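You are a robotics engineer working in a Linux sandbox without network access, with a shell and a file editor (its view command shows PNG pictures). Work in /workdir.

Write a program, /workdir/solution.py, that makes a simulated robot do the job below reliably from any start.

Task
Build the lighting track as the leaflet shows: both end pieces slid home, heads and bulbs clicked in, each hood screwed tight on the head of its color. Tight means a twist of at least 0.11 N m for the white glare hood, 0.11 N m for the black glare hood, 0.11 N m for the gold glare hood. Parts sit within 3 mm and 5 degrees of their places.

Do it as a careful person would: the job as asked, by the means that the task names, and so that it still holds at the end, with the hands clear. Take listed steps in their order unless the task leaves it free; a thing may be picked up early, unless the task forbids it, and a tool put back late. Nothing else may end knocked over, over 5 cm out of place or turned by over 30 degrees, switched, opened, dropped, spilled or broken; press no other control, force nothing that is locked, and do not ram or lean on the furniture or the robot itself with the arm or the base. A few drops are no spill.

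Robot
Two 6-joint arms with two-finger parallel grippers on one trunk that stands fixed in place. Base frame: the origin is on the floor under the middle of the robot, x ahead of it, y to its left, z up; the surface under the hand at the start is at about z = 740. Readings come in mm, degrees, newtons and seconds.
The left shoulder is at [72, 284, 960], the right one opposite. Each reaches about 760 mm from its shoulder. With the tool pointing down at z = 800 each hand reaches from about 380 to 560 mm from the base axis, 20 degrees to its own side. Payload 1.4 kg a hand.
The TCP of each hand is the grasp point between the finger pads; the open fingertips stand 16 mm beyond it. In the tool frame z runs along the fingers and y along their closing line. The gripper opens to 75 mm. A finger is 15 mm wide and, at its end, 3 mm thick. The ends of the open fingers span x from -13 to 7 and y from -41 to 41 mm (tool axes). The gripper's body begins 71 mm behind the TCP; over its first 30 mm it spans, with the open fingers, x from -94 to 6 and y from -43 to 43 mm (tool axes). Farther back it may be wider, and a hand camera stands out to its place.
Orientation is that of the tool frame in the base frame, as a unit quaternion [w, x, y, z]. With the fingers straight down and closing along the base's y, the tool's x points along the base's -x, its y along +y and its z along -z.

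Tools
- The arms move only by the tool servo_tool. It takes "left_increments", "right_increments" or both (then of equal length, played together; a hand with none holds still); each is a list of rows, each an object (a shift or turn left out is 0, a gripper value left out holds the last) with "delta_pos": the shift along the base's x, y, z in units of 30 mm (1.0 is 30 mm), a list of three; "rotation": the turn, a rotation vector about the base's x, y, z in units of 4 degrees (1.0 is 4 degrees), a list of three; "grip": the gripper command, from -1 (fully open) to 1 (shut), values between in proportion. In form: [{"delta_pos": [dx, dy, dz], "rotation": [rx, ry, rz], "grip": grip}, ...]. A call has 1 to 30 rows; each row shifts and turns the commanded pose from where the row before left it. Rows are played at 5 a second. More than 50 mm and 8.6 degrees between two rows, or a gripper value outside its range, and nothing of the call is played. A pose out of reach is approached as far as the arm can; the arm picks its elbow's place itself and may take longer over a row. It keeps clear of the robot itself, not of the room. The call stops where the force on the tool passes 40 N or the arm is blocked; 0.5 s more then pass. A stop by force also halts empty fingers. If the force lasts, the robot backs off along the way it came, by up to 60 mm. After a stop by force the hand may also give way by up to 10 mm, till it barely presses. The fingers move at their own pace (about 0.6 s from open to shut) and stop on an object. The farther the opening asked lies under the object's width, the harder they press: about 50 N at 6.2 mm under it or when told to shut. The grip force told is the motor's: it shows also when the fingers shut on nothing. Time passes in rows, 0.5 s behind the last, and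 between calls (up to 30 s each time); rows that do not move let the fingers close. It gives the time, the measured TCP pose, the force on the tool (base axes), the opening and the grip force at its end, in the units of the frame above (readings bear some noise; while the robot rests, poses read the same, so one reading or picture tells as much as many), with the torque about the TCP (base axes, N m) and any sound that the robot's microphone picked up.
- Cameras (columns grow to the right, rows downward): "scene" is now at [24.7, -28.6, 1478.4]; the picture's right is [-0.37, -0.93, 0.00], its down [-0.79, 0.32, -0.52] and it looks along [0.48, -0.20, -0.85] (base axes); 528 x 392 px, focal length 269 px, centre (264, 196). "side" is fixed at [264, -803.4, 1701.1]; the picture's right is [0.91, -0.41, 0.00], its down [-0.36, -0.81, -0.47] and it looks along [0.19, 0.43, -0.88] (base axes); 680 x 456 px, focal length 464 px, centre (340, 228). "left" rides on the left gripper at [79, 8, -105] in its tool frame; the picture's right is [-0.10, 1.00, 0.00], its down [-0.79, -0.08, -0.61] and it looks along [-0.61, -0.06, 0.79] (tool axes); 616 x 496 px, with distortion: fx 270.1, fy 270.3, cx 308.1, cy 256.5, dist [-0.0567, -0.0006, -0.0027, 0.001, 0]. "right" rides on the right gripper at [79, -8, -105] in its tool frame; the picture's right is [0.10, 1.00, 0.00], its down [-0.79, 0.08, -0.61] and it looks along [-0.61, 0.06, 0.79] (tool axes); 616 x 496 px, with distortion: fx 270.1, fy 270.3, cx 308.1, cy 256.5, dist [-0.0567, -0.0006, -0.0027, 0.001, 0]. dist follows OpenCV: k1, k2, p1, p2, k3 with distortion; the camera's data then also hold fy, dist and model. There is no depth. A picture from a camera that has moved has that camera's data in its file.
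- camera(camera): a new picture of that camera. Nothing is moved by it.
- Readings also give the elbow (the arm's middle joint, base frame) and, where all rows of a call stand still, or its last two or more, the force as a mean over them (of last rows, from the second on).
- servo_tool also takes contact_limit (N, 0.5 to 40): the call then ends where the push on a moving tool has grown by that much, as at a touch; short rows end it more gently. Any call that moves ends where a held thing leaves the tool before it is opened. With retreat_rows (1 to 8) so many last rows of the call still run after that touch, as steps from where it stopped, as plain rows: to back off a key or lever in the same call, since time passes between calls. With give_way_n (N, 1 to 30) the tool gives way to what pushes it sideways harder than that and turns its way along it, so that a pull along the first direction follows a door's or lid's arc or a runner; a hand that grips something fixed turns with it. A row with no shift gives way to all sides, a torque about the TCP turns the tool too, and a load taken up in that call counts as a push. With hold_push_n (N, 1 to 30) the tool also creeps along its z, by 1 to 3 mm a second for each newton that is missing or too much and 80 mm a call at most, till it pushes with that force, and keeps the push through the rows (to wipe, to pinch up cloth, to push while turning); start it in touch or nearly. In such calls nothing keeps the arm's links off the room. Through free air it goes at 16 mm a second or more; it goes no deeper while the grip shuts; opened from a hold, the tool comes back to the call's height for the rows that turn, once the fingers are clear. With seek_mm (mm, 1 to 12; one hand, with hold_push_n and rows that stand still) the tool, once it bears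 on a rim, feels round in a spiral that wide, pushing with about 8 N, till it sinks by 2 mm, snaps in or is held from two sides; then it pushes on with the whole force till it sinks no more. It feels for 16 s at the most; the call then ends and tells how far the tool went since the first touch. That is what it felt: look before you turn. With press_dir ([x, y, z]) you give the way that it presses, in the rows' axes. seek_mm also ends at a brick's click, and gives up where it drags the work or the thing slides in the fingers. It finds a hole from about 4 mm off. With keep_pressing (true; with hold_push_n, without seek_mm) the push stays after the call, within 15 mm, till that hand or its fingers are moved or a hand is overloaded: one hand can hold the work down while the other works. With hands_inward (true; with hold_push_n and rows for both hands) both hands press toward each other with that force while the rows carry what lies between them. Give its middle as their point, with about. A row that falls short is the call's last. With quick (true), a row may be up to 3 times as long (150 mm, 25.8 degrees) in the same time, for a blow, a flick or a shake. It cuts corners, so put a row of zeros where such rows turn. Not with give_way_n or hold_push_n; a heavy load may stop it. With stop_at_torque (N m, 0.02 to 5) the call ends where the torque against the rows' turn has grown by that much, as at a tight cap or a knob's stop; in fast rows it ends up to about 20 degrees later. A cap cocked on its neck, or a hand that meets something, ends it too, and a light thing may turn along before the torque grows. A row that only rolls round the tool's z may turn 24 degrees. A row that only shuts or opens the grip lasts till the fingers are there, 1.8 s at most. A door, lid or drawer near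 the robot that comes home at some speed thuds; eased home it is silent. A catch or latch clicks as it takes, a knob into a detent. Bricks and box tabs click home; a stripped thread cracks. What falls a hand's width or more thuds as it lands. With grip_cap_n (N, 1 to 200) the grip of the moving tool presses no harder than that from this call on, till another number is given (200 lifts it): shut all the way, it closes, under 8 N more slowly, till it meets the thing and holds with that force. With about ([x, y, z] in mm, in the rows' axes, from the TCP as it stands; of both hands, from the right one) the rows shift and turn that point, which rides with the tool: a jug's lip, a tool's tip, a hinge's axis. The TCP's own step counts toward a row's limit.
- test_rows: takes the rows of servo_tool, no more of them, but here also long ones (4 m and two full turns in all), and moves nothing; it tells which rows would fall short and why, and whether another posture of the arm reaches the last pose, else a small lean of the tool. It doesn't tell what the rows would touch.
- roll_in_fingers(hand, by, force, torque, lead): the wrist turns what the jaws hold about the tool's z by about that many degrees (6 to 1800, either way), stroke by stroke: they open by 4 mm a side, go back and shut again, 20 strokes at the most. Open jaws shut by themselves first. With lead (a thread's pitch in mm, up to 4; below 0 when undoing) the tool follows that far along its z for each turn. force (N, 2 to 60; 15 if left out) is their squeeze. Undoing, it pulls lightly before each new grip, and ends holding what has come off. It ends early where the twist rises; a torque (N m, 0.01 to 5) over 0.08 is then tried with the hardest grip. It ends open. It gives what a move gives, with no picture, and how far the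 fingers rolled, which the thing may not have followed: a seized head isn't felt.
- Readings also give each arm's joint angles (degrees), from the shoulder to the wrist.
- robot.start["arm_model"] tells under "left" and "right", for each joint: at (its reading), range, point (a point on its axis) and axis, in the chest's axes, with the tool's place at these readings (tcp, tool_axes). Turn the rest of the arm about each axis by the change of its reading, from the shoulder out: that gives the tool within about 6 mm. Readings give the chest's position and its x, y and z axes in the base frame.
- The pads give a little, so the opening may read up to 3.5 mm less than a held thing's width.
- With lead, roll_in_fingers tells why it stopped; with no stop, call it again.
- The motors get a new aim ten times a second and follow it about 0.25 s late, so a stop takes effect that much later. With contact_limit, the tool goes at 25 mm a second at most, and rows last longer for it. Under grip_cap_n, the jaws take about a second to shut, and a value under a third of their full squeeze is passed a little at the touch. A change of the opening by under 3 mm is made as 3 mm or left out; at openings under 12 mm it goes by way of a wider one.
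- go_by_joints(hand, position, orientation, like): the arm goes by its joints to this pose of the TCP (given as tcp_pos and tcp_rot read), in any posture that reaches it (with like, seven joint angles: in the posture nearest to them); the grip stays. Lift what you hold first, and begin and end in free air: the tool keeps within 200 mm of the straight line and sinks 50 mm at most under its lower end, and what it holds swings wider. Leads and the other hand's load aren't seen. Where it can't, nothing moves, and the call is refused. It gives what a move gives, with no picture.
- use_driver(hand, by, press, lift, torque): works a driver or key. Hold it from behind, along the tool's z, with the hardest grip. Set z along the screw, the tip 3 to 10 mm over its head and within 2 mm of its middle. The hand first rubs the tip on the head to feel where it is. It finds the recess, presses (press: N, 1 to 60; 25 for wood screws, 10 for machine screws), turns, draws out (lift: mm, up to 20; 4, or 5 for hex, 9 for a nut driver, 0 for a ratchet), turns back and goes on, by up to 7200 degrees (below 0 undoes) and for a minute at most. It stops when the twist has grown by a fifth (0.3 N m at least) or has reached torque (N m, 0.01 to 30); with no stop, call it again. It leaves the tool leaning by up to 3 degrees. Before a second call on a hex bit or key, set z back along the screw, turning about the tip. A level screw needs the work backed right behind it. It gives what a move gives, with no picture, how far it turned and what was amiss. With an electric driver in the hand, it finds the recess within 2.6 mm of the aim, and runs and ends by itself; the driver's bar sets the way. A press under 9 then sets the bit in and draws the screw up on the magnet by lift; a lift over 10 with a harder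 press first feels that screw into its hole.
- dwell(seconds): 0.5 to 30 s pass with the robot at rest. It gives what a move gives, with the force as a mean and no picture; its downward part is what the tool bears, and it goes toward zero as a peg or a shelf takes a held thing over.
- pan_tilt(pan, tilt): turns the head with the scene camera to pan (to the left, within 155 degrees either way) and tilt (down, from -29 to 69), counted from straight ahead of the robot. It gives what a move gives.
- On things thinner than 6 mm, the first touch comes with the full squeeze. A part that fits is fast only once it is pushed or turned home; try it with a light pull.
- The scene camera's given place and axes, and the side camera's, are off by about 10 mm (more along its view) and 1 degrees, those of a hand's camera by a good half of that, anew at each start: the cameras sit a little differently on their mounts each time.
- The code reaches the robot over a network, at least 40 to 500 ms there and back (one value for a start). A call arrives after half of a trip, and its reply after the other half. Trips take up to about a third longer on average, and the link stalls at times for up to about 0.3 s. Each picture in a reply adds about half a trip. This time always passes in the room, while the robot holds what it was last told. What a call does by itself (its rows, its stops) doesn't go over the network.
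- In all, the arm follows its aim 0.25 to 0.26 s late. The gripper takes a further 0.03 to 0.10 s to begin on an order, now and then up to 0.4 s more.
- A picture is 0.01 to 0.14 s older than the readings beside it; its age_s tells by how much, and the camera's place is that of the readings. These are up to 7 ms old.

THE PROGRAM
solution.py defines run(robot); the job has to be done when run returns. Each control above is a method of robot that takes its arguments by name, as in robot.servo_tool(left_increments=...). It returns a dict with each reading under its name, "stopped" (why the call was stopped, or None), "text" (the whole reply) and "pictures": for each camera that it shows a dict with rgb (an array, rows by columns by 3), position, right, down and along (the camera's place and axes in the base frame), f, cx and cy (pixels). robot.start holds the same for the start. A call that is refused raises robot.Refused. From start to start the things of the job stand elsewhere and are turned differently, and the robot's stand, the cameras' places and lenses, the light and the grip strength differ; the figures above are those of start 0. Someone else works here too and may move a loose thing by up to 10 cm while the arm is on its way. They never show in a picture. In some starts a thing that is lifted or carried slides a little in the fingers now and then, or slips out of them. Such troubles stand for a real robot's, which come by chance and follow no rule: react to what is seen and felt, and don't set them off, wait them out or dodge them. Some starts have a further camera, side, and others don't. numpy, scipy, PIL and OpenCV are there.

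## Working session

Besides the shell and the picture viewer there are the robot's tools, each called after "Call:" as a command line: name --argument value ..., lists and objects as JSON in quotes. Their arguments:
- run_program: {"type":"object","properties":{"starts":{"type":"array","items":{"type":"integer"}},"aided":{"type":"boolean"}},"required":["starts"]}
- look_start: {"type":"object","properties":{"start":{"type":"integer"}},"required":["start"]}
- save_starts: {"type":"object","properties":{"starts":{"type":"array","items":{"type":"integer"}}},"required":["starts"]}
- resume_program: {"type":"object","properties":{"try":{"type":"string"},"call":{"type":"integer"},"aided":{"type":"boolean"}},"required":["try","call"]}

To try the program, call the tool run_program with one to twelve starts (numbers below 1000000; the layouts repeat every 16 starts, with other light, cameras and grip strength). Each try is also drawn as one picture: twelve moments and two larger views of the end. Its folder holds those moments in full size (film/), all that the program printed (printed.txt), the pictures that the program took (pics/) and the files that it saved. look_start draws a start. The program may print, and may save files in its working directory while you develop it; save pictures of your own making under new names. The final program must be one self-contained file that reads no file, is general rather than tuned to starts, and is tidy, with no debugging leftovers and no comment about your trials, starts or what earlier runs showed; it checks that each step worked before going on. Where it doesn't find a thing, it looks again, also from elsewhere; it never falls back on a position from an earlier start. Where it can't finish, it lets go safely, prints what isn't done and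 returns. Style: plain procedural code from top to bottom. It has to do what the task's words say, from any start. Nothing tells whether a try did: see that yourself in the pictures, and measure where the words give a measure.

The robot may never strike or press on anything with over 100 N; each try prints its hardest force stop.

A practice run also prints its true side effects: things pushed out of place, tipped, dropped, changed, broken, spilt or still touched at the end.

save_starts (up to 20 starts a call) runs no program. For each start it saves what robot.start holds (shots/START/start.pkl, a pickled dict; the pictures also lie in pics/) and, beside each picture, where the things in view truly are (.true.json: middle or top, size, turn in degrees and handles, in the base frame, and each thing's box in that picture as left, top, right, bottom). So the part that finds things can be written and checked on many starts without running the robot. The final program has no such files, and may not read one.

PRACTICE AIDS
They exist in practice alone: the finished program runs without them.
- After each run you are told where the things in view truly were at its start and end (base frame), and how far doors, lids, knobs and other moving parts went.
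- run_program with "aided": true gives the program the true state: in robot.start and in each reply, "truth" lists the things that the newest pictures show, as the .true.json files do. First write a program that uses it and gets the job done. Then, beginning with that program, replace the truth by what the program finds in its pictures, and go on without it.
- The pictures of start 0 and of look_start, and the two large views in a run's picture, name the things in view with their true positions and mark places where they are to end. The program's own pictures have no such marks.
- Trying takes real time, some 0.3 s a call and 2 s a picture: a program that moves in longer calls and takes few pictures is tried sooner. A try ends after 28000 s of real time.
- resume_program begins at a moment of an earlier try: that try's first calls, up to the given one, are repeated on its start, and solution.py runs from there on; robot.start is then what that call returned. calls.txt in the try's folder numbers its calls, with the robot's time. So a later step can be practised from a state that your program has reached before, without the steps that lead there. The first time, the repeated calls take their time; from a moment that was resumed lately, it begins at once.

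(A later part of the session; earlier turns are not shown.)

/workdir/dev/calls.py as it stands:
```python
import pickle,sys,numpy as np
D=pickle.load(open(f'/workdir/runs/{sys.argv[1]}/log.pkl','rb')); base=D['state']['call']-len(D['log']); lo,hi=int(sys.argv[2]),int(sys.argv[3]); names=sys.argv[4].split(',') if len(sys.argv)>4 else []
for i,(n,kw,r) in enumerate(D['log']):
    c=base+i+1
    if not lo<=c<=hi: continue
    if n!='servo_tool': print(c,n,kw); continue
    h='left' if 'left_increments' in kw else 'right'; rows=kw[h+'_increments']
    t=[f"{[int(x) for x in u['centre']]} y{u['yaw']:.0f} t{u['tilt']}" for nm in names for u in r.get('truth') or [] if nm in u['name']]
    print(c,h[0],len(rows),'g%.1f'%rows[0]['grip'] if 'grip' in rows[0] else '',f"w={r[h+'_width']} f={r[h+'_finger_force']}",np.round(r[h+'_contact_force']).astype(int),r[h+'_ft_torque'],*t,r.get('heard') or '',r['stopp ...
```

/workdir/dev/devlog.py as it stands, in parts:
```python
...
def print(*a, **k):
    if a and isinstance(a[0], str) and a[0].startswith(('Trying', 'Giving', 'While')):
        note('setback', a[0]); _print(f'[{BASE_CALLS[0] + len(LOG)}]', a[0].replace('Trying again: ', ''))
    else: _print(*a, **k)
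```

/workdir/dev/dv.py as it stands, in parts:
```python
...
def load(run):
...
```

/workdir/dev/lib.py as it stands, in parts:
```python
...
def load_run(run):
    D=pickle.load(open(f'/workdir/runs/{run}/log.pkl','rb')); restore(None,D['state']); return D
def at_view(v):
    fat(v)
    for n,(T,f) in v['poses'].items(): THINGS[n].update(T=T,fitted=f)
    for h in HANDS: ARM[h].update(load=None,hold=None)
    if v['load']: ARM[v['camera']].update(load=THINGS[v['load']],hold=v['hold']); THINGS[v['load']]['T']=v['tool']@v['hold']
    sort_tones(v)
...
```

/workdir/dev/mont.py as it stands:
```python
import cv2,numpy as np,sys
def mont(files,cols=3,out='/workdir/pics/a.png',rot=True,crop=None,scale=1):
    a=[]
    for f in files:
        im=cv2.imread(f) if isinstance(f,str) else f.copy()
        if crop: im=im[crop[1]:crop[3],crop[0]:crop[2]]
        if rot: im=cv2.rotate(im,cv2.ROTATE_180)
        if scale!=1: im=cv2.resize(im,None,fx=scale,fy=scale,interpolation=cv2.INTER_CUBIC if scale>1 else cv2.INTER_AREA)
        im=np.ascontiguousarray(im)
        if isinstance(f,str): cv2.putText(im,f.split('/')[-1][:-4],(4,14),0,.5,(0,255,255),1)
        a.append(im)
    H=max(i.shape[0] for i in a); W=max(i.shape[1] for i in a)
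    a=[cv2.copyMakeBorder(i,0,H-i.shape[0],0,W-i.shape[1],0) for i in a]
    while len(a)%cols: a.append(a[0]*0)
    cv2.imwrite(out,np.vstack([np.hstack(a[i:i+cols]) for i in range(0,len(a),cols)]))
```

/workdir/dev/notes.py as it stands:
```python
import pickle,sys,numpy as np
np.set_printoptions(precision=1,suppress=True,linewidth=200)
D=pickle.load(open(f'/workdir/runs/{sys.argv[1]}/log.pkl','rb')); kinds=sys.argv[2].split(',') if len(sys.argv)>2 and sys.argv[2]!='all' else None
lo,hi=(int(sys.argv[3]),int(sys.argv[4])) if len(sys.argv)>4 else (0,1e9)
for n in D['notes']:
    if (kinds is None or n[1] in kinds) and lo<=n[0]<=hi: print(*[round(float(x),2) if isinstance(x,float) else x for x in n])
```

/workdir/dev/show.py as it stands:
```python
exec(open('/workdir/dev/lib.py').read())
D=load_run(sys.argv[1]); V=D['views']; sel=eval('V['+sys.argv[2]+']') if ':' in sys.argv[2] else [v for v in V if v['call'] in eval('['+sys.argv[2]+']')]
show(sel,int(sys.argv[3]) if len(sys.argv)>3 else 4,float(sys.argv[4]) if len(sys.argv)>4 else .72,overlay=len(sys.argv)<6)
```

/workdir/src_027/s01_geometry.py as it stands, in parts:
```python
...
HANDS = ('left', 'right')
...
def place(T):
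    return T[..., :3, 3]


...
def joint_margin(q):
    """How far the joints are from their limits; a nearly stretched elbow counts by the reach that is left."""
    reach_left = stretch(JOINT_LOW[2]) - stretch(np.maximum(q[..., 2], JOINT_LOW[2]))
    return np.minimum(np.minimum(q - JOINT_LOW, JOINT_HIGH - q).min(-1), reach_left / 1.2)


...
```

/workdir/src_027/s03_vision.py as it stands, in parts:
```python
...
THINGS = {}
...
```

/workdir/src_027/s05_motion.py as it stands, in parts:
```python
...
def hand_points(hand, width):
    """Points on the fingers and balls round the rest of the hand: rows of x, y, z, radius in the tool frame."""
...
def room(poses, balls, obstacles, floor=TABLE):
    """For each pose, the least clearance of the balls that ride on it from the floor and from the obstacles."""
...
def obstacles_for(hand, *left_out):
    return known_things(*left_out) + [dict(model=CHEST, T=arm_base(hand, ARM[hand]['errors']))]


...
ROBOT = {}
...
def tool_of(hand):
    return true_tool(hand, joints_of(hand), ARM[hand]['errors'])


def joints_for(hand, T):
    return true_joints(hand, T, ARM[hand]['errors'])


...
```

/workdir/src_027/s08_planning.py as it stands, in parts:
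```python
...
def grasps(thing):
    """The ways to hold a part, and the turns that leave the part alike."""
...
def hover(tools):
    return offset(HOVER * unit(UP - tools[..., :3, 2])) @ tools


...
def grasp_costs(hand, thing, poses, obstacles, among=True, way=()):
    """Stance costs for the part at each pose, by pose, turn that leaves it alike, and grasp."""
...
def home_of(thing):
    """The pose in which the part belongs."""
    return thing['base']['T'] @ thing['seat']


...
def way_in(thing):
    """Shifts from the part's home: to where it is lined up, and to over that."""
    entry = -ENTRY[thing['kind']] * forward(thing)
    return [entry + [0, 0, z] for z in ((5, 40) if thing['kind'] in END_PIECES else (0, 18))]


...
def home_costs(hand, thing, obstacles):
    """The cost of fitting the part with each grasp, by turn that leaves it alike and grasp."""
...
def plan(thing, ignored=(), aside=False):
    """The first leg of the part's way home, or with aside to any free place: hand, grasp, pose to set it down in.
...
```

```bash
cd /workdir; python dev/notes.py 027_start12 all; python dev/calls.py 027_start12 66 130 "power feed" | cut -c1-150
```

```text
51 ck survey 131.6
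51 leg black head left 5.16 True 18.19
61 hold 0.55
68 leg power feed left 15.23 True 42.7
71 setback Trying again: the power feed is not where it was.
79 leg power feed left 17.65 True 35.0
86 setback Trying again: the hand has met something.
89 leg power feed left 19.14 True 0.01
99 hold 0.79
107 leg power feed left 18.99 True 0.0
116 hold 0.82
123 leg power feed left 18.99 True 0.0
133 hold 0.81
140 leg power feed left 18.99 True 0.0
149 hold 0.81
156 leg power feed left 18.99 True 0.0
166 hold 0.81
173 leg power feed left 18.99 True 0.0
182 hold 0.75
189 leg power feed left 18.99 True 0.0
198 hold 0.78
205 leg power feed left 18.99 True 0.0
214 hold 0.86
221 leg power feed left 18.99 True 0.0
232 hold 0.78
239 setback Giving up: the power feed could not be fitted.
66 l 1 g-1.0 w=74.5 f=0.0 [0 0 2] [-0.07, 0.0, 0.07] [227, 446, 753] y-47 t0  
67 l 10  w=74.5 f=0.0 [ 0  0 -2] [0.02, -0.04, 0.03] [227, 446, 753] y-47 t0  
68 camera {'camera': 'left'}
69 l 1 g-0.4 w=53.5 f=0.0 [-2 -3  0] [0.02, -0.07, -0.01] [227, 446, 753] y-47 t0  
70 l 25  w=53.5 f=0.0 [-1  0  1] [-0.02, 0.02, 0.09] [270, 380, 753] y-46 t0  
71 camera {'camera': 'left'}
72 l 5  w=53.5 f=0.0 [-3  0  3] [0.01, 0.01, 0.01] [270, 380, 753] y-46 t0  
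73 l 1 g-0.9 w=70.6 f=0.2 [-2  0  2] [-0.03, 0.01, 0.01] [270, 380, 753] y-46 t0  
74 l 10  w=70.6 f=0.1 [ 2  1 -4] [0.05, -0.02, -0.06] [270, 380, 753] y-46 t0  
75 l 1 g-1.0 w=75.0 f=0.0 [ 0 -1 -3] [0.07, -0.08, -0.06] [270, 380, 753] y-46 t0  
76 l 12  w=75.0 f=0.0 [ 0  0 -3] [0.05, -0.05, -0.07] [270, 380, 753] y-46 t0  
77 camera {'camera': 'left'}
78 l 10  w=75.0 f=0.0 [-4 -1 -1] [0.07, 0.03, -0.06] [270, 380, 753] y-46 t0  
79 camera {'camera': 'left'}
80 l 1 g-0.4 w=53.1 f=0.0 [ 1  1 -1] [0.04, 0.03, -0.03] [270, 380, 753] y-46 t0  
81 l 16  w=53.1 f=0.0 [-1  0  2] [-0.08, 0.07, 0.08] [270, 380, 753] y-46 t0  
82 camera {'camera': 'left'}
83 l 7  w=53.1 f=0.0 [-3 -1  3] [-0.03, 0.01, 0.07] [270, 380, 753] y-46 t0  
84 camera {'camera': 'left'}
85 l 7  w=52.6 f=0.0 [ 1 -4 11] [-0.61, -1.19, -0.42] [270, 380, 753] y-46 t0  
86 l 5  w=52.5 f=0.1 [-3 -6 15] [-0.54, -1.48, -0.6] [270, 380, 753] y-46 t0  
87 l 5  w=52.5 f=0.2 [-1 -6 10] [-0.54, -1.4, -0.66] [270, 380, 753] y-46 t0  
88 l 1 g-0.9 w=69.0 f=0.0 [ 0 -6 12] [-0.49, -1.27, -0.73] [270, 380, 753] y-46 t0  
89 l 10  w=69.4 f=0.2 [ 2  2 -3] [0.01, -0.05, -0.07] [270, 380, 753] y-46 t0  
90 l 1 g-0.4 w=52.5 f=0.1 [ 1  0 -2] [0.0, 0.0, -0.07] [270, 380, 753] y-46 t0  
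91 l 10  w=52.5 f=0.2 [ 2 -1 -2] [0.04, 0.06, 0.02] [270, 380, 753] y-46 t0  
92 camera {'camera': 'left'}
93 l 7  w=52.5 f=0.1 [0 0 2] [0.01, 0.06, 0.07] [270, 380, 753] y-46 t0  
94 camera {'camera': 'left'}
95 l 8  w=52.5 f=0.0 [ 0 -1  3] [0.04, 0.03, 0.08] [270, 380, 753] y-46 t0  
96 l 5  w=52.5 f=0.1 [ 0  0 -3] [0.06, 0.0, -0.08] [270, 380, 753] y-46 t0  
97 l 1 g1.0 w=35.1 f=54.8 [-2 -1  0] [0.04, 0.0, -0.01] [270, 380, 753] y-46 t0  
98 l 10  w=35.1 f=55.0 [ 1  0 -3] [0.03, -0.05, 0.05] [270, 380, 807] y-46 t0  
99 camera {'camera': 'left'}
100 l 30  w=35.1 f=54.2 [0 0 2] [-0.08, -0.01, -0.1] [255, 465, 808] y88 t2  
101 l 2  w=35.1 f=54.8 [1 0 1] [-0.07, 0.0, -0.06] [254, 465, 807] y88 t2  
102 camera {'camera': 'left'}
103 l 9  w=35.1 f=55.0 [-1  0  2] [-0.04, 0.05, -0.03] [255, 465, 758] y88 t1  
104 l 7  w=35.1 f=54.5 [-1 -3 13] [0.36, 0.03, 0.01] [254, 465, 753] y89 t2  
105 l 1 g-0.4 w=52.1 f=0.1 [0 0 1] [-0.01, 0.05, -0.02] [254, 465, 753] y89 t0  
106 l 10  w=52.1 f=0.0 [-1  1 -4] [0.05, -0.01, -0.04] [254, 465, 753] y89 t0  
107 camera {'camera': 'left'}
108 l 1 g-0.4 w=52.1 f=0.1 [0 1 0] [0.08, -0.01, -0.03] [254, 465, 753] y89 t0  
109 l 6  w=52.1 f=0.1 [ 2  4 -1] [-0.02, -0.07, 0.03] [254, 465, 753] y89 t0  
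110 camera {'camera': 'left'}
111 l 8  w=52.1 f=0.0 [0 0 3] [-0.03, 0.07, 0.06] [254, 465, 753] y89 t0  
112 camera {'camera': 'left'}
113 l 8  w=52.1 f=0.2 [0 0 3] [-0.05, 0.05, 0.0] [254, 465, 753] y89 t0  
114 l 1 g1.0 w=35.1 f=55.3 [2 4 5] [-0.13, 0.11, -0.07] [253, 465, 753] y89 t0  
115 l 10  w=35.1 f=55.1 [ 0  1 -4] [-0.01, -0.11, -0.06] [253, 465, 805] y89 t0  
116 camera {'camera': 'left'}
117 l 6  w=35.1 f=54.3 [-2 -3  1] [0.07, -0.01, 0.05] [255, 465, 808] y89 t1  
118 camera {'camera': 'left'}
119 l 9  w=35.1 f=54.8 [ 0 -1  2] [-0.08, -0.01, 0.01] [255, 467, 758] y89 t1  
120 l 7  w=35.1 f=54.7 [1 1 8] [0.22, -0.02, 0.04] [254, 465, 753] y89 t2  
121 l 1 g-0.4 w=52.2 f=0.1 [0 1 3] [0.02, 0.07, -0.09] [254, 465, 753] y89 t0  
122 l 10  w=52.2 f=0.0 [ 0  0 -4] [0.03, 0.02, 0.03] [254, 465, 753] y89 t0  
123 camera {'camera': 'left'}
124 l 1 g-0.4 w=52.2 f=0.0 [ 2  1 -1] [0.05, 0.0, 0.02] [254, 465, 753] y89 t0  
125 l 6  w=52.2 f=0.1 [ 0  1 -1] [-0.07, -0.01, -0.03] [254, 465, 753] y89 t0  
126 camera {'camera': 'left'}
127 l 8  w=52.2 f=0.0 [0 0 2] [0.01, 0.05, 0.06] [254, 465, 753] y89 t0  
128 camera {'camera': 'left'}
129 l 8  w=52.2 f=0.0 [0 0 3] [-0.06, 0.02, -0.07] [254, 465, 753] y89 t0  
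130 l 5  w=52.2 f=0.0 [ 0  1 -4] [0.05, 0.03, -0.05] [254, 465, 753] y89 t0  
```

View /workdir/runs/027_start12/film.png

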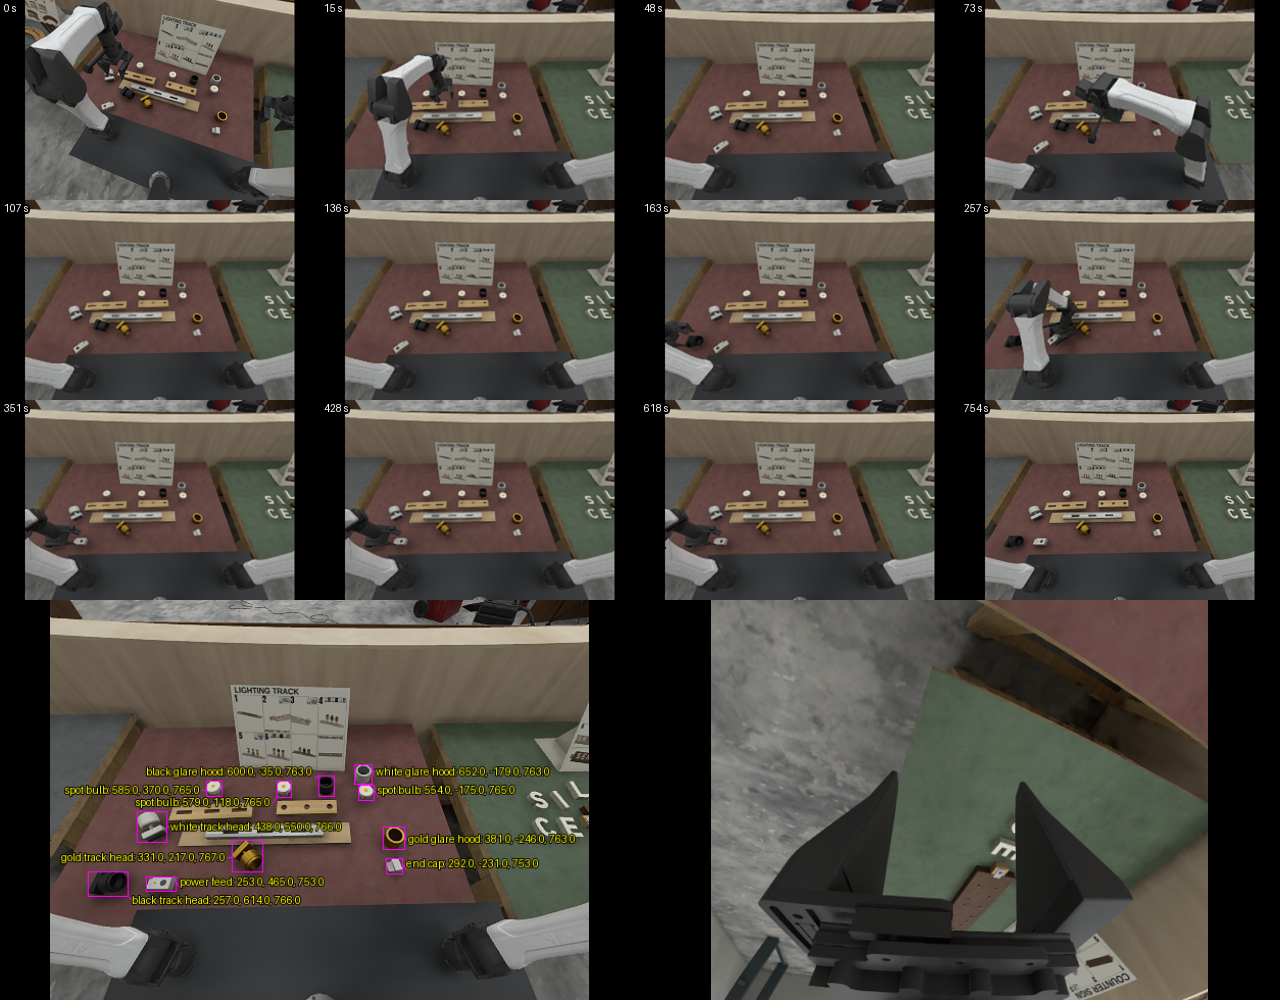

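```bash
cd /workdir; cat > dev/t46.py <<'EOF'
exec(open('/workdir/dev/lib.py').read())
D=load_run('027_start12'); v=[v for v in D['views'] if v['call']==126][0]; at_view(v)
th=THINGS['power feed']; th['shunned']=0.
table=grasps(th)
for h in HANDS:
    ob=obstacles_for(h,th)
    tk=grasp_costs(h,th,th['T'][None],ob)[0][0]; ft=home_costs(h,th,ob).min(0)
    hc=grasp_costs(h,th,home_of(th)[None],ob,table['final'],way_in(th))[0][0]
    for g in np.nonzero(ft<np.inf)[0]:
        T=home_of(th)@table['poses'][g]; Tt=th['T']@table['poses'][g]
        print(h,g,'fit',ft[g].round(1),'stance',hc[g].round(1),'take',tk[g].round(1),T[:3,2].round(2),T[:3,0].round(2),joint_margin(joints_for(h,Tt)).round(),joint_margin(joints_for(h,hover(Tt))).round(),room(Tt[None],hand_points(h,53),ob).round(1),room(hover(Tt)[None],hand_points(h,53),ob).round(1))
leg=plan(th); print(leg['index'],leg['cost'],place(leg['rest']),leg['rest'][:3,:3],th['T'])
v=[v for v in D['views'] if v['call']==84][0]; at_view(v)
ROBOT['reading']=D['log'][84][2]
T=tool_of('left'); print(T, v['poses']['power feed'][0])
for o in obstacles_for('left'): print(o.get('name'),room(T[None],hand_points('left',53),[o],0))
print(room(T[None],hand_points('left',53),[]))
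EOF
OMP_NUM_THREADS=1 python dev/t46.py; OMP_NUM_THREADS=1 python dev/show.py 027_start12 "82,84" 2 1.0
```

```text
left 31 fit 3.2 stance 3.1 take inf [ 0.01 -0.34 -0.94] [-0.02  0.94 -0.34] -89.0 -101.0 [-228.2] [-218.7]
left 32 fit 1.9 stance 1.8 take inf [ 0.   -0.26 -0.97] [-0.02  0.97 -0.26] -87.0 -100.0 [-229.9] [-222.7]
left 33 fit 1.1 stance 1.0 take inf [ 0.   -0.17 -0.98] [-0.02  0.98 -0.17] -85.0 -98.0 [-230.] [-225.2]
left 34 fit 0.7 stance 0.7 take inf [ 0.   -0.09 -1.  ] [-0.02  1.   -0.09] -81.0 -97.0 [-228.6] [-226.2]
left 35 fit 0.5 stance 0.5 take inf [ 0. -0. -1.] [-0.02  1.   -0.  ] -83.0 -79.0 [-225.5] [-225.5]
left 36 fit 0.6 stance 0.6 take inf [-0.    0.09 -1.  ] [-0.02  1.    0.09] -100.0 -104.0 [-220.9] [-218.5]
left 37 fit 0.8 stance 0.8 take inf [-0.    0.17 -0.98] [-0.02  0.98  0.17] -98.0 -101.0 [-214.8] [-210.]
left 38 fit 0.9 stance 0.9 take inf [-0.    0.26 -0.97] [-0.02  0.97  0.26] -95.0 -99.0 [-207.1] [-200.]
left 39 fit 1.1 stance 1.1 take inf [-0.01  0.34 -0.94] [-0.02  0.94  0.34] -93.0 -97.0 [-198.1] [-188.6]
left 98 fit 3.8 stance 3.8 take inf [-0.01  0.71 -0.71] [ 0.01 -0.71 -0.71] -72.0 -76.0 [-196.7] [-175.7]
left 99 fit 2.3 stance 2.3 take inf [-0.01  0.64 -0.77] [ 0.01 -0.77 -0.64] -76.0 -79.0 [-205.9] [-187.1]
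left 100 fit 2.1 stance 2.1 take inf [-0.01  0.57 -0.82] [ 0.01 -0.82 -0.57] -79.0 -82.0 [-213.8] [-197.2]
left 101 fit 1.9 stance 1.9 take inf [-0.01  0.5  -0.87] [ 0.02 -0.87 -0.5 ] -82.0 -85.0 [-220.1] [-205.9]
left 102 fit 1.6 stance 1.6 take inf [-0.01  0.42 -0.91] [ 0.02 -0.91 -0.42] -85.0 -87.0 [-224.9] [-213.]
left 103 fit 1.4 stance 1.3 take inf [-0.01  0.34 -0.94] [ 0.02 -0.94 -0.34] -87.0 -90.0 [-228.2] [-218.7]
left 104 fit 1.1 stance 1.1 take inf [-0.    0.26 -0.97] [ 0.02 -0.97 -0.26] -90.0 -93.0 [-229.9] [-222.7]
left 105 fit 0.9 stance 0.9 take inf [-0.    0.17 -0.98] [ 0.02 -0.98 -0.17] -87.0 -95.0 [-230.] [-225.2]
left 106 fit 0.7 stance 0.7 take inf [-0.    0.09 -1.  ] [ 0.02 -1.   -0.09] -84.0 -97.0 [-228.6] [-226.2]
left 107 fit 0.5 stance 0.5 take inf [ 0. -0. -1.] [ 0.02 -1.    0.  ] -102.0 -90.0 [-225.5] [-225.5]
left 108 fit 0.6 stance 0.6 take inf [ 0.   -0.09 -1.  ] [ 0.02 -1.    0.09] -104.0 -110.0 [-220.9] [-218.5]
left 109 fit 0.8 stance 0.8 take inf [ 0.   -0.17 -0.98] [ 0.02 -0.98  0.17] -106.0 -112.0 [-214.8] [-210.]
left 110 fit 0.9 stance 0.9 take inf [ 0.   -0.26 -0.97] [ 0.02 -0.97  0.26] -107.0 -115.0 [-207.1] [-200.]
left 111 fit 1.1 stance 1.1 take inf [ 0.01 -0.34 -0.94] [ 0.02 -0.94  0.34] -110.0 -117.0 [-198.1] [-188.6]
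left 112 fit 1.3 stance 1.3 take inf [ 0.01 -0.42 -0.91] [ 0.02 -0.91  0.42] -112.0 -64.0 [-187.7] [-175.8]
left 113 fit 1.5 stance 1.5 take inf [ 0.01 -0.5  -0.87] [ 0.02 -0.87  0.5 ] -114.0 -61.0 [-176.1] [-161.9]
(np.int64(0), np.int64(0), np.int64(143)) 18.99452614702076 [250. 470. 753.] [[-0.87  0.5   0.  ]
 [ 0.5   0.87  0.  ]
 [ 0.    0.   -1.  ]] [[  0.     1.     0.   249.86]
 [  1.    -0.     0.   469.43]
 [  0.     0.    -1.   753.  ]
 [  0.     0.     0.     1.  ]]
[[ -0.58   0.7   -0.41 261.84]
 [  0.57   0.71   0.41 387.62]
 [  0.58  -0.    -0.81 763.62]
 [  0.     0.     0.     1.  ]] [[  0.71  -0.71  -0.   265.79]
 [ -0.71  -0.71   0.   384.35]
 [ -0.    -0.    -1.   753.19]
 [  0.     0.     0.     1.  ]]
track [5.27]
leaflet [40.]
head block [40.]
bulb block [40.]
power feed [8.75]
end cap [40.]
white head [40.]
bulb 1 [40.]
white hood [40.]
black head [40.]
bulb 2 [40.]
black hood [40.]
gold head [5.4]
bulb 3 [40.]
gold hood [40.]
None [40.]
[7.67]
```

View /workdir/pics/a.png

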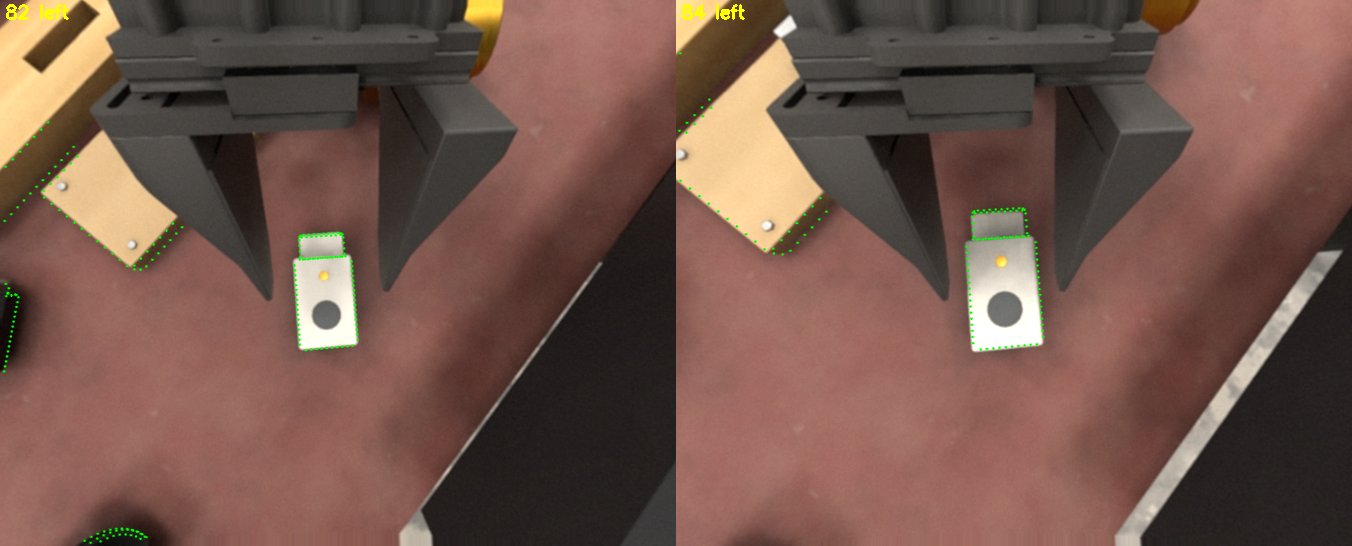

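```bash
cd /workdir; cat > dev/t47.py <<'EOF'
# end-piece entries: notes + truth
import pickle,sys,numpy as np
np.set_printoptions(precision=1,suppress=True,linewidth=200)
run,lo,hi,name=sys.argv[1],int(sys.argv[2]),int(sys.argv[3]),sys.argv[4]
D=pickle.load(open(f'/workdir/runs/{run}/log.pkl','rb')); N={}
for n in D['notes']: N.setdefault(n[0],[]).append(n[1:])
for i,(n,kw,r) in enumerate(D['log']):
    c=i+1
    if not lo<=c<=hi: continue
    t=[f"{[int(x) for x in u['centre']]} y{u['yaw']:.0f} t{u['tilt']}" for u in r.get('truth') or [] if name in u['name']]
    h='left' if 'left_increments' in kw else 'right'
    print(c,n[:3],*t,np.round(r[h+'_contact_force']).astype(int) if n=='servo_tool' else '',r.get('heard') or '',r.get('stopped') or '',*[' '.join(str(round(float(x),2) if isinstance(x,float) else x) for x in m) for m in N.get(c,[])])
EOF
python dev/t47.py 027_start1 50 110 "power feed"
```

```text
50 cam [321, -53, 804] y-88 t1    hold 0.99
51 ser [508, 153, 810] y-90 t1 [-2  1  1]  
52 cam [508, 153, 810] y-90 t1    hold 0.9
53 ser [511, 152, 769] y-90 t1 [-3  0  1]  
54 cam [511, 152, 769] y-90 t1    hold 0.98 ck powerfeed_lined 143.1
55 ser [511, 151, 766] y-90 t3 [-7  4 11]  
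56 ser [512, 145, 766] y-90 t4 [-7  6 10]   slide 3 [ 0.6 13.2  2.   3.2 -0.2 -0.5]
57 ser [512, 144, 766] y-90 t4 [ 4  5 12]   slide 4 [-1.  12.7  2.   3.3 -0.  -0.1]
58 ser [511, 144, 766] y-90 t4 [-7  9 12]   slide 5 [-0.1 12.   2.2  3.5  0.1 -0.1]
59 ser [511, 144, 766] y-90 t4 [ 3  9 12]   slide 7 [-0.7 12.   2.6  3.6 -0.1 -0.1]
60 ser [511, 145, 766] y-90 t2 [ 2 -3  6]  
61 ser [509, 151, 766] y-90 t1 [-2  1 -2]  
62 cam [508, 151, 766] y-90 t1    hold 0.99
63 ser [512, 150, 766] y-91 t2 [-8  4  7]  
64 ser [514, 146, 766] y-90 t3 [-9  9  7]   slide 3 [ 1.2 12.2  1.5  2.7  0.2 -0.2]
65 ser [514, 146, 766] y-89 t4 [-2 10  8]   slide 4 [ 0.3 12.3  1.5  3.2  0.   0.1]
66 ser [514, 146, 766] y-89 t4 [-6 11  7]   slide 5 [ 0.9 12.1  1.8  3.2 -0.   0.2]
67 ser [514, 146, 766] y-89 t4 [7 8 8]   slide 7 [-0.1 12.3  1.8  3.4 -0.1  0.5]
68 ser [514, 147, 766] y-90 t2 [ 8 -4  2]  
69 ser [511, 152, 768] y-90 t1 [ 5 -2 -2]  
70 cam [511, 152, 768] y-90 t1    hold 0.97
71 ser [514, 147, 766] y-90 t2 [-8  3  5]  
72 ser [514, 146, 766] y-90 t4 [-8 10  5]   slide 3 [ 1.6 12.   1.8  3.2 -0.6 -0. ]
73 ser [514, 146, 766] y-89 t4 [5 6 5]   slide 4 [ 1.5 12.   2.2  3.4 -0.7  0.2]
74 ser [514, 146, 766] y-89 t4 [-9 11  4]   slide 5 [ 1.6 12.1  2.1  3.5 -0.8  0.3]
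75 ser [514, 146, 766] y-89 t4 [-9 13  4]   slide 7 [ 1.3 12.   2.2  3.6 -0.7  0.3]
76 ser [514, 148, 767] y-90 t3 [-1  0  0]  
77 ser [513, 150, 769] y-90 t1 [ 0  0 -4]  
78 cam [513, 150, 769] y-90 t1    hold 0.98 setback Trying again: the power feed does not enter the track.
79 ser [511, 151, 769] y-90 t1 [ 4 -2 -1]  
80 ser [510, 153, 825] y-90 t1 [ 1 -1 -4]  
81 cam [509, 153, 825] y-90 t1   
82 ser [335, 114, 812] y-120 t0 [ 5 -1 -2]  
83 cam [335, 114, 812] y-120 t0   
84 ser [332, 111, 763] y-120 t0 [1 0 1]  
85 ser [332, 111, 753] y-120 t0 [0 0 4]  
86 ser [332, 111, 753] y-120 t0 [-4  2  2]  
87 ser [332, 111, 753] y-120 t0 [ 0 -1 -3]  
88 cam [332, 111, 753] y-120 t0    leg power feed left 1.05 False 0.0
89 ser [332, 111, 753] y-120 t0 [ 0 -2 -3]  
90 ser [332, 111, 753] y-120 t0 [ 1 -2  1]  
91 ser [332, 111, 753] y-120 t0 [ 2 -1  2]  
92 cam [332, 111, 753] y-120 t0   
93 ser [332, 111, 753] y-120 t0 [0 1 2]  
94 cam [332, 111, 753] y-120 t0   
95 ser [332, 111, 753] y-120 t0 [0 1 3]  
96 ser [331, 112, 753] y-120 t0 [0 1 4]  
97 ser [330, 112, 806] y-120 t0 [ 1  0 -4]  
98 cam [330, 112, 806] y-120 t0    hold 0.9
99 ser [511, 154, 805] y-90 t0 [-7  1  0]  
100 cam [511, 154, 805] y-90 t0    hold 0.89
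101 ser [513, 153, 769] y-90 t0 [0 0 1]  
102 ser [510, 153, 765] y-90 t0 [ 2 -1 -1]  
103 ser [509, 153, 765] y-90 t0 [ 2 -1 -2]  
104 ser [511, 153, 770] y-90 t0 [-3  1 -1]  
105 ser [510, 153, 768] y-90 t0 [ 4 -1 -1]  
106 cam [511, 153, 768] y-90 t0    hold 0.9 ck powerfeed_lined 234.9
107 ser [512, 152, 766] y-90 t2 [-5  3  6]  
108 ser [512, 145, 766] y-90 t2 [5 3 9]   slide 3 [-1.1 11.2  1.6  2.2 -0.1 -0.3]
109 ser [511, 130, 765] y-90 t0 [0 2 5]   slide 4 [-2.2 -2.   0.1 -0.  -0.1 -0.7]
110 ser [511, 130, 765] y-90 t0 [-7  5  5]   slide 5 [-2.2 -2.3  0.2  0.  -0.  -0.4]
```

```bash
cd /workdir; python dev/t47.py 027_start5 70 128 "power feed"; python dev/t47.py 027_start7 75 110 "power feed"
```

```text
70 ser [412, 401, 767] y-90 t2 [-2 -1  2]  
71 ser [410, 402, 766] y-90 t1 [ 2  2 -1]  
72 ser [411, 402, 767] y-90 t1 [ 0  1 -3]  
73 cam [411, 402, 767] y-90 t1    hold 0.91
74 ser [409, 401, 770] y-90 t1 [ 4  2 -3]  
75 ser [413, 402, 771] y-90 t2 [-4 -2  0]  
76 ser [411, 401, 771] y-90 t2 [0 1 1]  
77 ser [410, 401, 769] y-90 t1 [-4 -2  1]  
78 ser [412, 401, 769] y-90 t2 [ 2  1 -2]  
79 cam [412, 401, 769] y-90 t2    hold 0.9 ck powerfeed_lined 193.7
80 ser [409, 398, 765] y-91 t1 [4 3 7]  
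81 ser [409, 396, 766] y-91 t2 [ 2 10 11]   slide 3 [-2.8 12.8  1.6  3.7  0.4 -1.4]
82 ser [409, 396, 766] y-91 t2 [-3 10 13]   slide 4 [-3.1 12.7  1.6  3.9  0.6 -1.4]
83 ser [409, 396, 766] y-91 t2 [ 0 11 13]   slide 5 [-3.2 12.6  1.6  4.   0.5 -1.7]
84 ser [409, 396, 766] y-91 t2 [-1 12 14]   slide 7 [-2.8 13.1  1.5  4.2  0.6 -1.6]
85 ser [413, 401, 766] y-90 t1 [-4 -3  2]  
86 ser [413, 401, 769] y-90 t2 [-5 -4  1]  
87 cam [412, 401, 769] y-90 t2    hold 0.92
88 ser [408, 399, 765] y-91 t0 [-2  2  8]  
89 ser [408, 396, 765] y-91 t2 [ 1  9 10]   slide 3 [-2.6 11.7  2.   3.2  0.4 -2. ]
90 ser [409, 396, 766] y-91 t2 [ 0  8 14]   slide 4 [-3.5 12.   2.   3.6  0.5 -2. ]
91 ser [409, 396, 765] y-91 t2 [ 2 12 14]   slide 5 [-3.6 11.9  1.9  3.7  0.6 -2. ]
92 ser [409, 396, 765] y-91 t2 [-1 11 14]   slide 7 [-3.6 12.1  1.5  3.8  0.6 -2. ]
93 ser [412, 401, 765] y-90 t1 [-5 -2  1]  
94 ser [412, 401, 769] y-90 t2 [ 2  0 -1]  
95 cam [411, 401, 769] y-90 t2    hold 0.91
96 ser [407, 400, 765] y-91 t0 [3 4 8]  
97 ser [407, 396, 765] y-91 t2 [ 2  9 11]   slide 3 [-4.6 11.4  1.5  3.2  0.4 -1.4]
98 ser [407, 396, 765] y-91 t2 [ 1 10 15]   slide 4 [-4.2 12.1  1.6  3.6  0.5 -1.7]
99 ser [407, 396, 765] y-91 t2 [ 1 10 14]   slide 5 [-5.1 11.8  1.4  3.7  0.4 -1.7]
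100 ser [407, 396, 765] y-91 t2 [-3 12 14]   slide 7 [-4.8 12.3  1.2  3.8  0.6 -1.6]
101 ser [411, 400, 766] y-90 t1 [-4 -3  1]  
102 ser [411, 402, 770] y-90 t2 [-4 -3  0]  
103 cam [411, 402, 770] y-90 t2    hold 0.89 setback Trying again: the power feed does not enter the track.
104 ser [412, 403, 770] y-90 t2 [1 1 0]  
105 ser [411, 402, 823] y-90 t2 [ 1  0 -3]  
106 cam [411, 402, 823] y-90 t2   
107 ser [273, 349, 806] y-120 t2 [ 2  1 -1]  
108 cam [273, 349, 806] y-120 t2   
109 ser [269, 346, 757] y-120 t2 [-1  0  1]  
110 ser [269, 346, 754] y-120 t3 [-2 -1 24]  
111 ser [266, 348, 753] y-119 t0 [-1  0  2]  
112 ser [266, 348, 753] y-119 t0 [ 1 -1 -3]  
113 cam [266, 348, 753] y-119 t0    leg power feed left 1.0 False 0.0
114 ser [266, 348, 753] y-119 t0 [ 1  0 -3]  
115 ser [266, 348, 753] y-119 t0 [ 3  1 -2]  
116 cam [266, 348, 753] y-119 t0   
117 ser [266, 348, 753] y-119 t0 [0 0 2]  
118 cam [266, 348, 753] y-119 t0   
119 ser [266, 348, 753] y-119 t0 [-1  0  3]  
120 ser [266, 348, 753] y-119 t0 [0 0 2]  
121 ser [266, 348, 753] y-119 t0 [ 2  1 -2]  
122 ser [266, 348, 753] y-119 t0 [-1  0  2]  
123 ser [266, 348, 753] y-120 t0 [-1  0  3]  
124 ser [266, 348, 809] y-119 t0 [ 0  0 -3]  
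125 cam [266, 348, 809] y-119 t0    hold 0.86
126 ser [412, 403, 803] y-90 t1 [-5 -3  1]  
127 cam [412, 403, 803] y-90 t1    hold 0.91
128 ser [411, 403, 768] y-90 t1 [0 1 1]  
75 ser [461, 453, 768] y-90 t1 [-1  0 -2]  
76 ser [458, 451, 767] y-90 t1 [ 0  0 -1]  
77 ser [463, 454, 769] y-90 t1 [-5 -3  1]  
78 cam [463, 454, 769] y-90 t1    hold 0.89
79 ser [459, 452, 767] y-90 t1 [-1  0 -2]  
80 ser [463, 454, 769] y-90 t1 [-6 -4  2]  
81 ser [460, 452, 766] y-90 t1 [ 5  3 -1]  
82 ser [460, 452, 767] y-90 t1 [-2 -1 -1]  
83 ser [462, 454, 769] y-90 t1 [ 0 -1  2]  
84 cam [462, 454, 769] y-90 t1    hold 0.9 ck powerfeed_lined 192.1
85 ser [457, 453, 765] y-90 t1 [3 5 9]  
86 ser [459, 446, 765] y-90 t1 [3 7 9]   slide 3 [-1.3 11.3  2.   2.4  0.1 -0.6]
87 ser [459, 446, 765] y-90 t2 [ 2 10 12]   slide 4 [-1.4 11.7  2.   3.4  0.3 -1. ]
88 ser [459, 446, 765] y-90 t2 [-4  6 10]   slide 5 [-2.1 12.2  1.5  3.5  0.3 -0.9]
89 ser [459, 446, 765] y-90 t2 [-3 10 10]   slide 7 [-1.  12.7  2.1  3.8  0.5 -0.9]
90 ser [461, 450, 766] y-90 t1 [-1 -1  2]  
91 ser [462, 452, 769] y-90 t1 [-6 -4  1]  
92 cam [462, 452, 769] y-90 t1    hold 0.9
93 ser [457, 450, 765] y-90 t1 [-2  2  8]  
94 ser [458, 446, 765] y-91 t1 [ 1  9 10]   slide 3 [-1.3 11.8  1.3  2.2  0.3 -1.4]
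95 ser [458, 446, 765] y-91 t1 [-2 10 11]   slide 4 [-1.4 12.4  1.5  2.7  0.6 -1.8]
96 ser [459, 446, 765] y-91 t1 [-5  9  8]   slide 5 [-2.  11.9  1.   2.9  0.5 -1.9]
97 ser [459, 446, 765] y-91 t1 [-6 11 12]   slide 7 [-1.4 12.9  0.9  3.4  0.7 -1.8]
98 ser [461, 450, 766] y-90 t1 [-6 -3  1]  
99 ser [460, 452, 769] y-90 t1 [-6 -3  1]  
100 cam [460, 452, 769] y-90 t1    hold 0.91
101 ser [455, 450, 765] y-91 t1 [4 3 9]  
102 ser [455, 446, 765] y-90 t1 [ 2  8 10]   slide 3 [-4.7 11.8  1.2  1.8  0.1 -0.9]
103 ser [456, 446, 765] y-91 t1 [-6  6 10]   slide 4 [-4.4 12.2  1.3  2.7  0.4 -1.4]
104 ser [456, 446, 765] y-91 t1 [-2 10 11]   slide 5 [-4.8 12.1  1.2  2.8  0.4 -1.3]
105 ser [456, 446, 765] y-91 t1 [-4 10 12]   slide 7 [-5.2 12.5  0.6  3.2  0.6 -1.5]
106 ser [457, 447, 765] y-91 t1 [-5 -4  2]  
107 ser [460, 452, 768] y-90 t1 [-7 -4  1]  
108 cam [460, 452, 768] y-90 t2    hold 0.9 setback Trying again: the power feed does not enter the track.
109 ser [460, 452, 768] y-90 t2 [-6 -4  1]  
110 ser [458, 451, 820] y-90 t2 [ 1  0 -3]  
```

```bash
cd /workdir; python dev/notes.py 027_start2 tap,hold,leg,setback 120 300; python dev/notes.py 027_start9 tap,hold,leg,setback 300 500; cat dev/t28.py
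```

```text
126 leg white head left 2.67 False 9.0
138 hold 0.85
141 hold 0.77
144 hold 0.75
146 hold 0.72
152 tap [-0.7  0.3  7.8]
154 hold 0.78
164 tap [ 2.7 -2.  12. ]
166 hold 0.78
174 tap [ 2.8  0.2 11. ]
176 hold 0.78
184 tap [ 2.  -2.6 10.6]
186 hold 0.75
196 tap [-0.6 -0.8  8.5]
198 hold 0.81
208 tap [ 4.5 -0.8 11.3]
210 hold 0.73
220 tap [ 3.9 -1.4 11.9]
222 hold 0.79
236 tap [ 2.3  0.5 11.1]
238 hold 0.77
238 setback Trying again: the white head does not go in.
248 leg white head left 1.42 False 29.0
257 hold 0.94
259 hold 0.82
262 hold 0.84
266 tap [ 0.  -0.6  5.3]
275 leg black head right 4.99 False 31.64
288 hold 0.86
288 setback Trying again: no clear way.
298 leg black head right 1.42 False 29.0
310 leg white head left 8.26 False 45.31
320 hold 0.82
323 hold 0.86
326 hold 0.89
328 hold 0.88
340 tap [ 3.  -2.7 14.4]
342 hold 0.91
356 tap [ 2.4 -2.4 13.5]
358 hold 0.93
368 tap [ 3.6 -0.2 14.5]
370 hold 0.91
382 tap [ 3.8 -3.3 14.5]
384 hold 0.91
394 tap [-0.4 -1.1 12.2]
396 hold 0.91
408 tap [ 2.9 -1.1 13.7]
410 hold 0.92
420 tap [ 4.  -3.1 13.1]
422 hold 0.91
432 tap [ 1.7 -0.4 12.8]
434 hold 0.89
434 setback Trying again: the white head does not go in.
444 leg white head left 1.88 False 19.0
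453 hold 0.94
455 hold 0.82
460 hold 0.84
474 tap [-0.9 -0.8  7.3]
483 leg black head left 7.86 True 39.0
493 hold 0.75
500 leg black head left 1.36 False 39.0
import pickle,sys,glob,numpy as np
for f in sorted(glob.glob(f'/workdir/runs/{sys.argv[1]}*/log.pkl')):
    D=pickle.load(open(f,'rb')); out=''
    for n in D['notes']:
        if n[1]=='leg': out+=f"\n{f.split('/')[3][4:]} [{n[0]}] {n[2]} {n[3][0]} lean{n[6]:.0f}{' aside' if n[5] else ''}:"
        elif n[1]=='tap': out+=f" T{n[2][2]:.1f}"
        elif n[1]=='press': out+=f" {n[2]}:{n[3][2]:.1f}{'*' if 'snap' in n[4] else ''}"
        elif n[1]=='slide': out+=f" {n[2]}:{abs(n[3][1]):.1f}"
        elif n[1]=='seat': out+=f" SEAT{np.round(n[4][:3],1)}"
        elif n[1]=='setback': out+=' !'+n[2][14:44]
    print('\n'.join(l for l in out.split('\n') if (' T' in l or 'SEAT' in l)))
```

```bash
cd /workdir; python dev/t47.py 027_start2 140 240 "white track head" | grep -v hang | cut -c1-120
```

```text
140 ser [456, 33, 841] y89 t1 [-3  3  0]  
141 cam [456, 32, 841] y89 t1    hold 0.77
142 ser [461, 33, 823] y90 t1 [-2  3  1]  
143 ser [462, 32, 825] y90 t1 [ 3 -3 -4]  
144 cam [462, 32, 824] y90 t1    hold 0.75
145 ser [462, 30, 826] y90 t1 [ 3 -2 -3]  
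146 cam [462, 30, 826] y90 t1    hold 0.72 ck whitehead_lined 346.3
147 ser [462, 28, 826] y90 t1 [-3  4  0]  
149 ser [463, 28, 823] y90 t2 [ 3 -3 -5]  
151 ser [461, 30, 815] y90 t1 [-4  2  2]  
152 ser [460, 30, 813] y90 t1 [0 0 7]   tap [-0.7  0.3  7.8]
153 ser [460, 30, 820] y90 t1 [ 1 -1 -6]  
154 cam [460, 30, 820] y90 t1    hold 0.78
155 ser [463, 30, 822] y90 t1 [-2  1 -4]  
157 ser [464, 27, 823] y90 t1 [ 0  0 -5]  
159 ser [464, 27, 822] y90 t1 [ 0  0 -6]  
161 ser [464, 27, 822] y90 t1 [ 1  0 -5]  
163 ser [465, 28, 817] y90 t1 [-1  1  3]  
164 ser [465, 28, 817] y90 t1 [-3  2 10]   tap [ 2.7 -2.  12. ]
165 ser [463, 28, 821] y89 t0 [ 0  1 -5]  
166 cam [463, 28, 821] y89 t0    hold 0.78
167 ser [462, 31, 819] y90 t0 [ 2 -2 -3]  
169 ser [464, 29, 823] y90 t1 [ 1 -2 -5]  
171 ser [464, 30, 823] y90 t1 [ 2 -4 -5]  
173 ser [464, 31, 817] y90 t2 [-2  1  4]  
174 ser [464, 31, 817] y90 t2 [-3  0  9]   tap [ 2.8  0.2 11. ]
175 ser [463, 32, 823] y90 t1 [ 0  0 -6]  
176 cam [463, 32, 823] y90 t1    hold 0.78
177 ser [464, 29, 824] y88 t2 [ 0 -1  1]  
179 ser [465, 28, 822] y87 t2 [ 0  0 -5]  
181 ser [465, 27, 823] y87 t2 [ 0  0 -5]  
183 ser [465, 28, 817] y87 t2 [-3  2  3]  
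184 ser [464, 28, 817] y86 t2 [-4  3  8]   tap [ 2.  -2.6 10.6]
185 ser [464, 27, 823] y86 t2 [ 1  0 -6]  
186 cam [464, 27, 823] y86 t2    hold 0.75
187 ser [466, 28, 827] y90 t2 [-3  5  0]  
189 ser [464, 31, 822] y90 t2 [ 5 -3 -5]  
191 ser [463, 30, 823] y90 t2 [ 0  0 -6]  
193 ser [463, 30, 824] y90 t2 [ 3 -3 -5]  
195 ser [461, 32, 816] y90 t2 [-4  2  4]  
196 ser [460, 31, 814] y90 t1 [-1  0  5]   tap [-0.6 -0.8  8.5]
197 ser [462, 30, 823] y90 t1 [ 1  1 -6]  
198 cam [462, 30, 823] y90 t1    hold 0.81
199 ser [464, 30, 822] y90 t1 [-4  2  0]  
201 ser [467, 29, 822] y90 t2 [ 3 -3 -4]  
203 ser [466, 30, 822] y90 t2 [ 1  0 -5]  
205 ser [466, 30, 822] y90 t2 [ 2 -2 -5]  
207 ser [466, 30, 817] y90 t2 [0 0 2]  
208 ser [465, 30, 817] y90 t2 [-3  2  6]   tap [ 4.5 -0.8 11.3]
209 ser [464, 30, 823] y90 t1 [ 0  1 -6]  
210 cam [464, 30, 823] y90 t1    hold 0.73
211 ser [470, 30, 825] y94 t2 [-2  5  0]  
213 ser [468, 31, 822] y94 t2 [ 3 -1 -5]  
215 ser [465, 30, 821] y94 t1 [ 0  1 -5]  
217 ser [465, 31, 821] y94 t1 [ 3 -3 -5]  
219 ser [465, 32, 817] y95 t1 [-3  1  3]  
220 ser [465, 32, 817] y95 t2 [ 0 -1  8]   tap [ 3.9 -1.4 11.9]
221 ser [464, 31, 823] y94 t1 [ 0  0 -5]  
222 cam [464, 31, 823] y94 t1    hold 0.79
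223 ser [465, 32, 817] y87 t1 [ 3 -5 -5]  
225 ser [467, 30, 821] y86 t2 [ 2 -2 -6]  
227 ser [466, 31, 822] y86 t1 [ 3 -2 -5]  
229 ser [465, 31, 822] y86 t1 [ 0 -1 -5]  
231 ser [465, 31, 823] y86 t1 [ 3 -2 -5]  
233 ser [465, 31, 823] y86 t1 [ 4 -3 -4]  
235 ser [464, 32, 817] y86 t2 [0 0 2]  
236 ser [464, 32, 817] y86 t2 [ 0 -1  7]   tap [ 2.3  0.5 11.1]
237 ser [464, 30, 823] y86 t1 [ 0 -1 -5]  
238 cam [464, 30, 823] y86 t1    hold 0.77 setback Trying again: the white head does not go in.
239 ser [470, 30, 819] y86 t1 [-3  3  1]  
240 ser [448, 33, 860] y86 t2 [ 4 -3 -4]  
```

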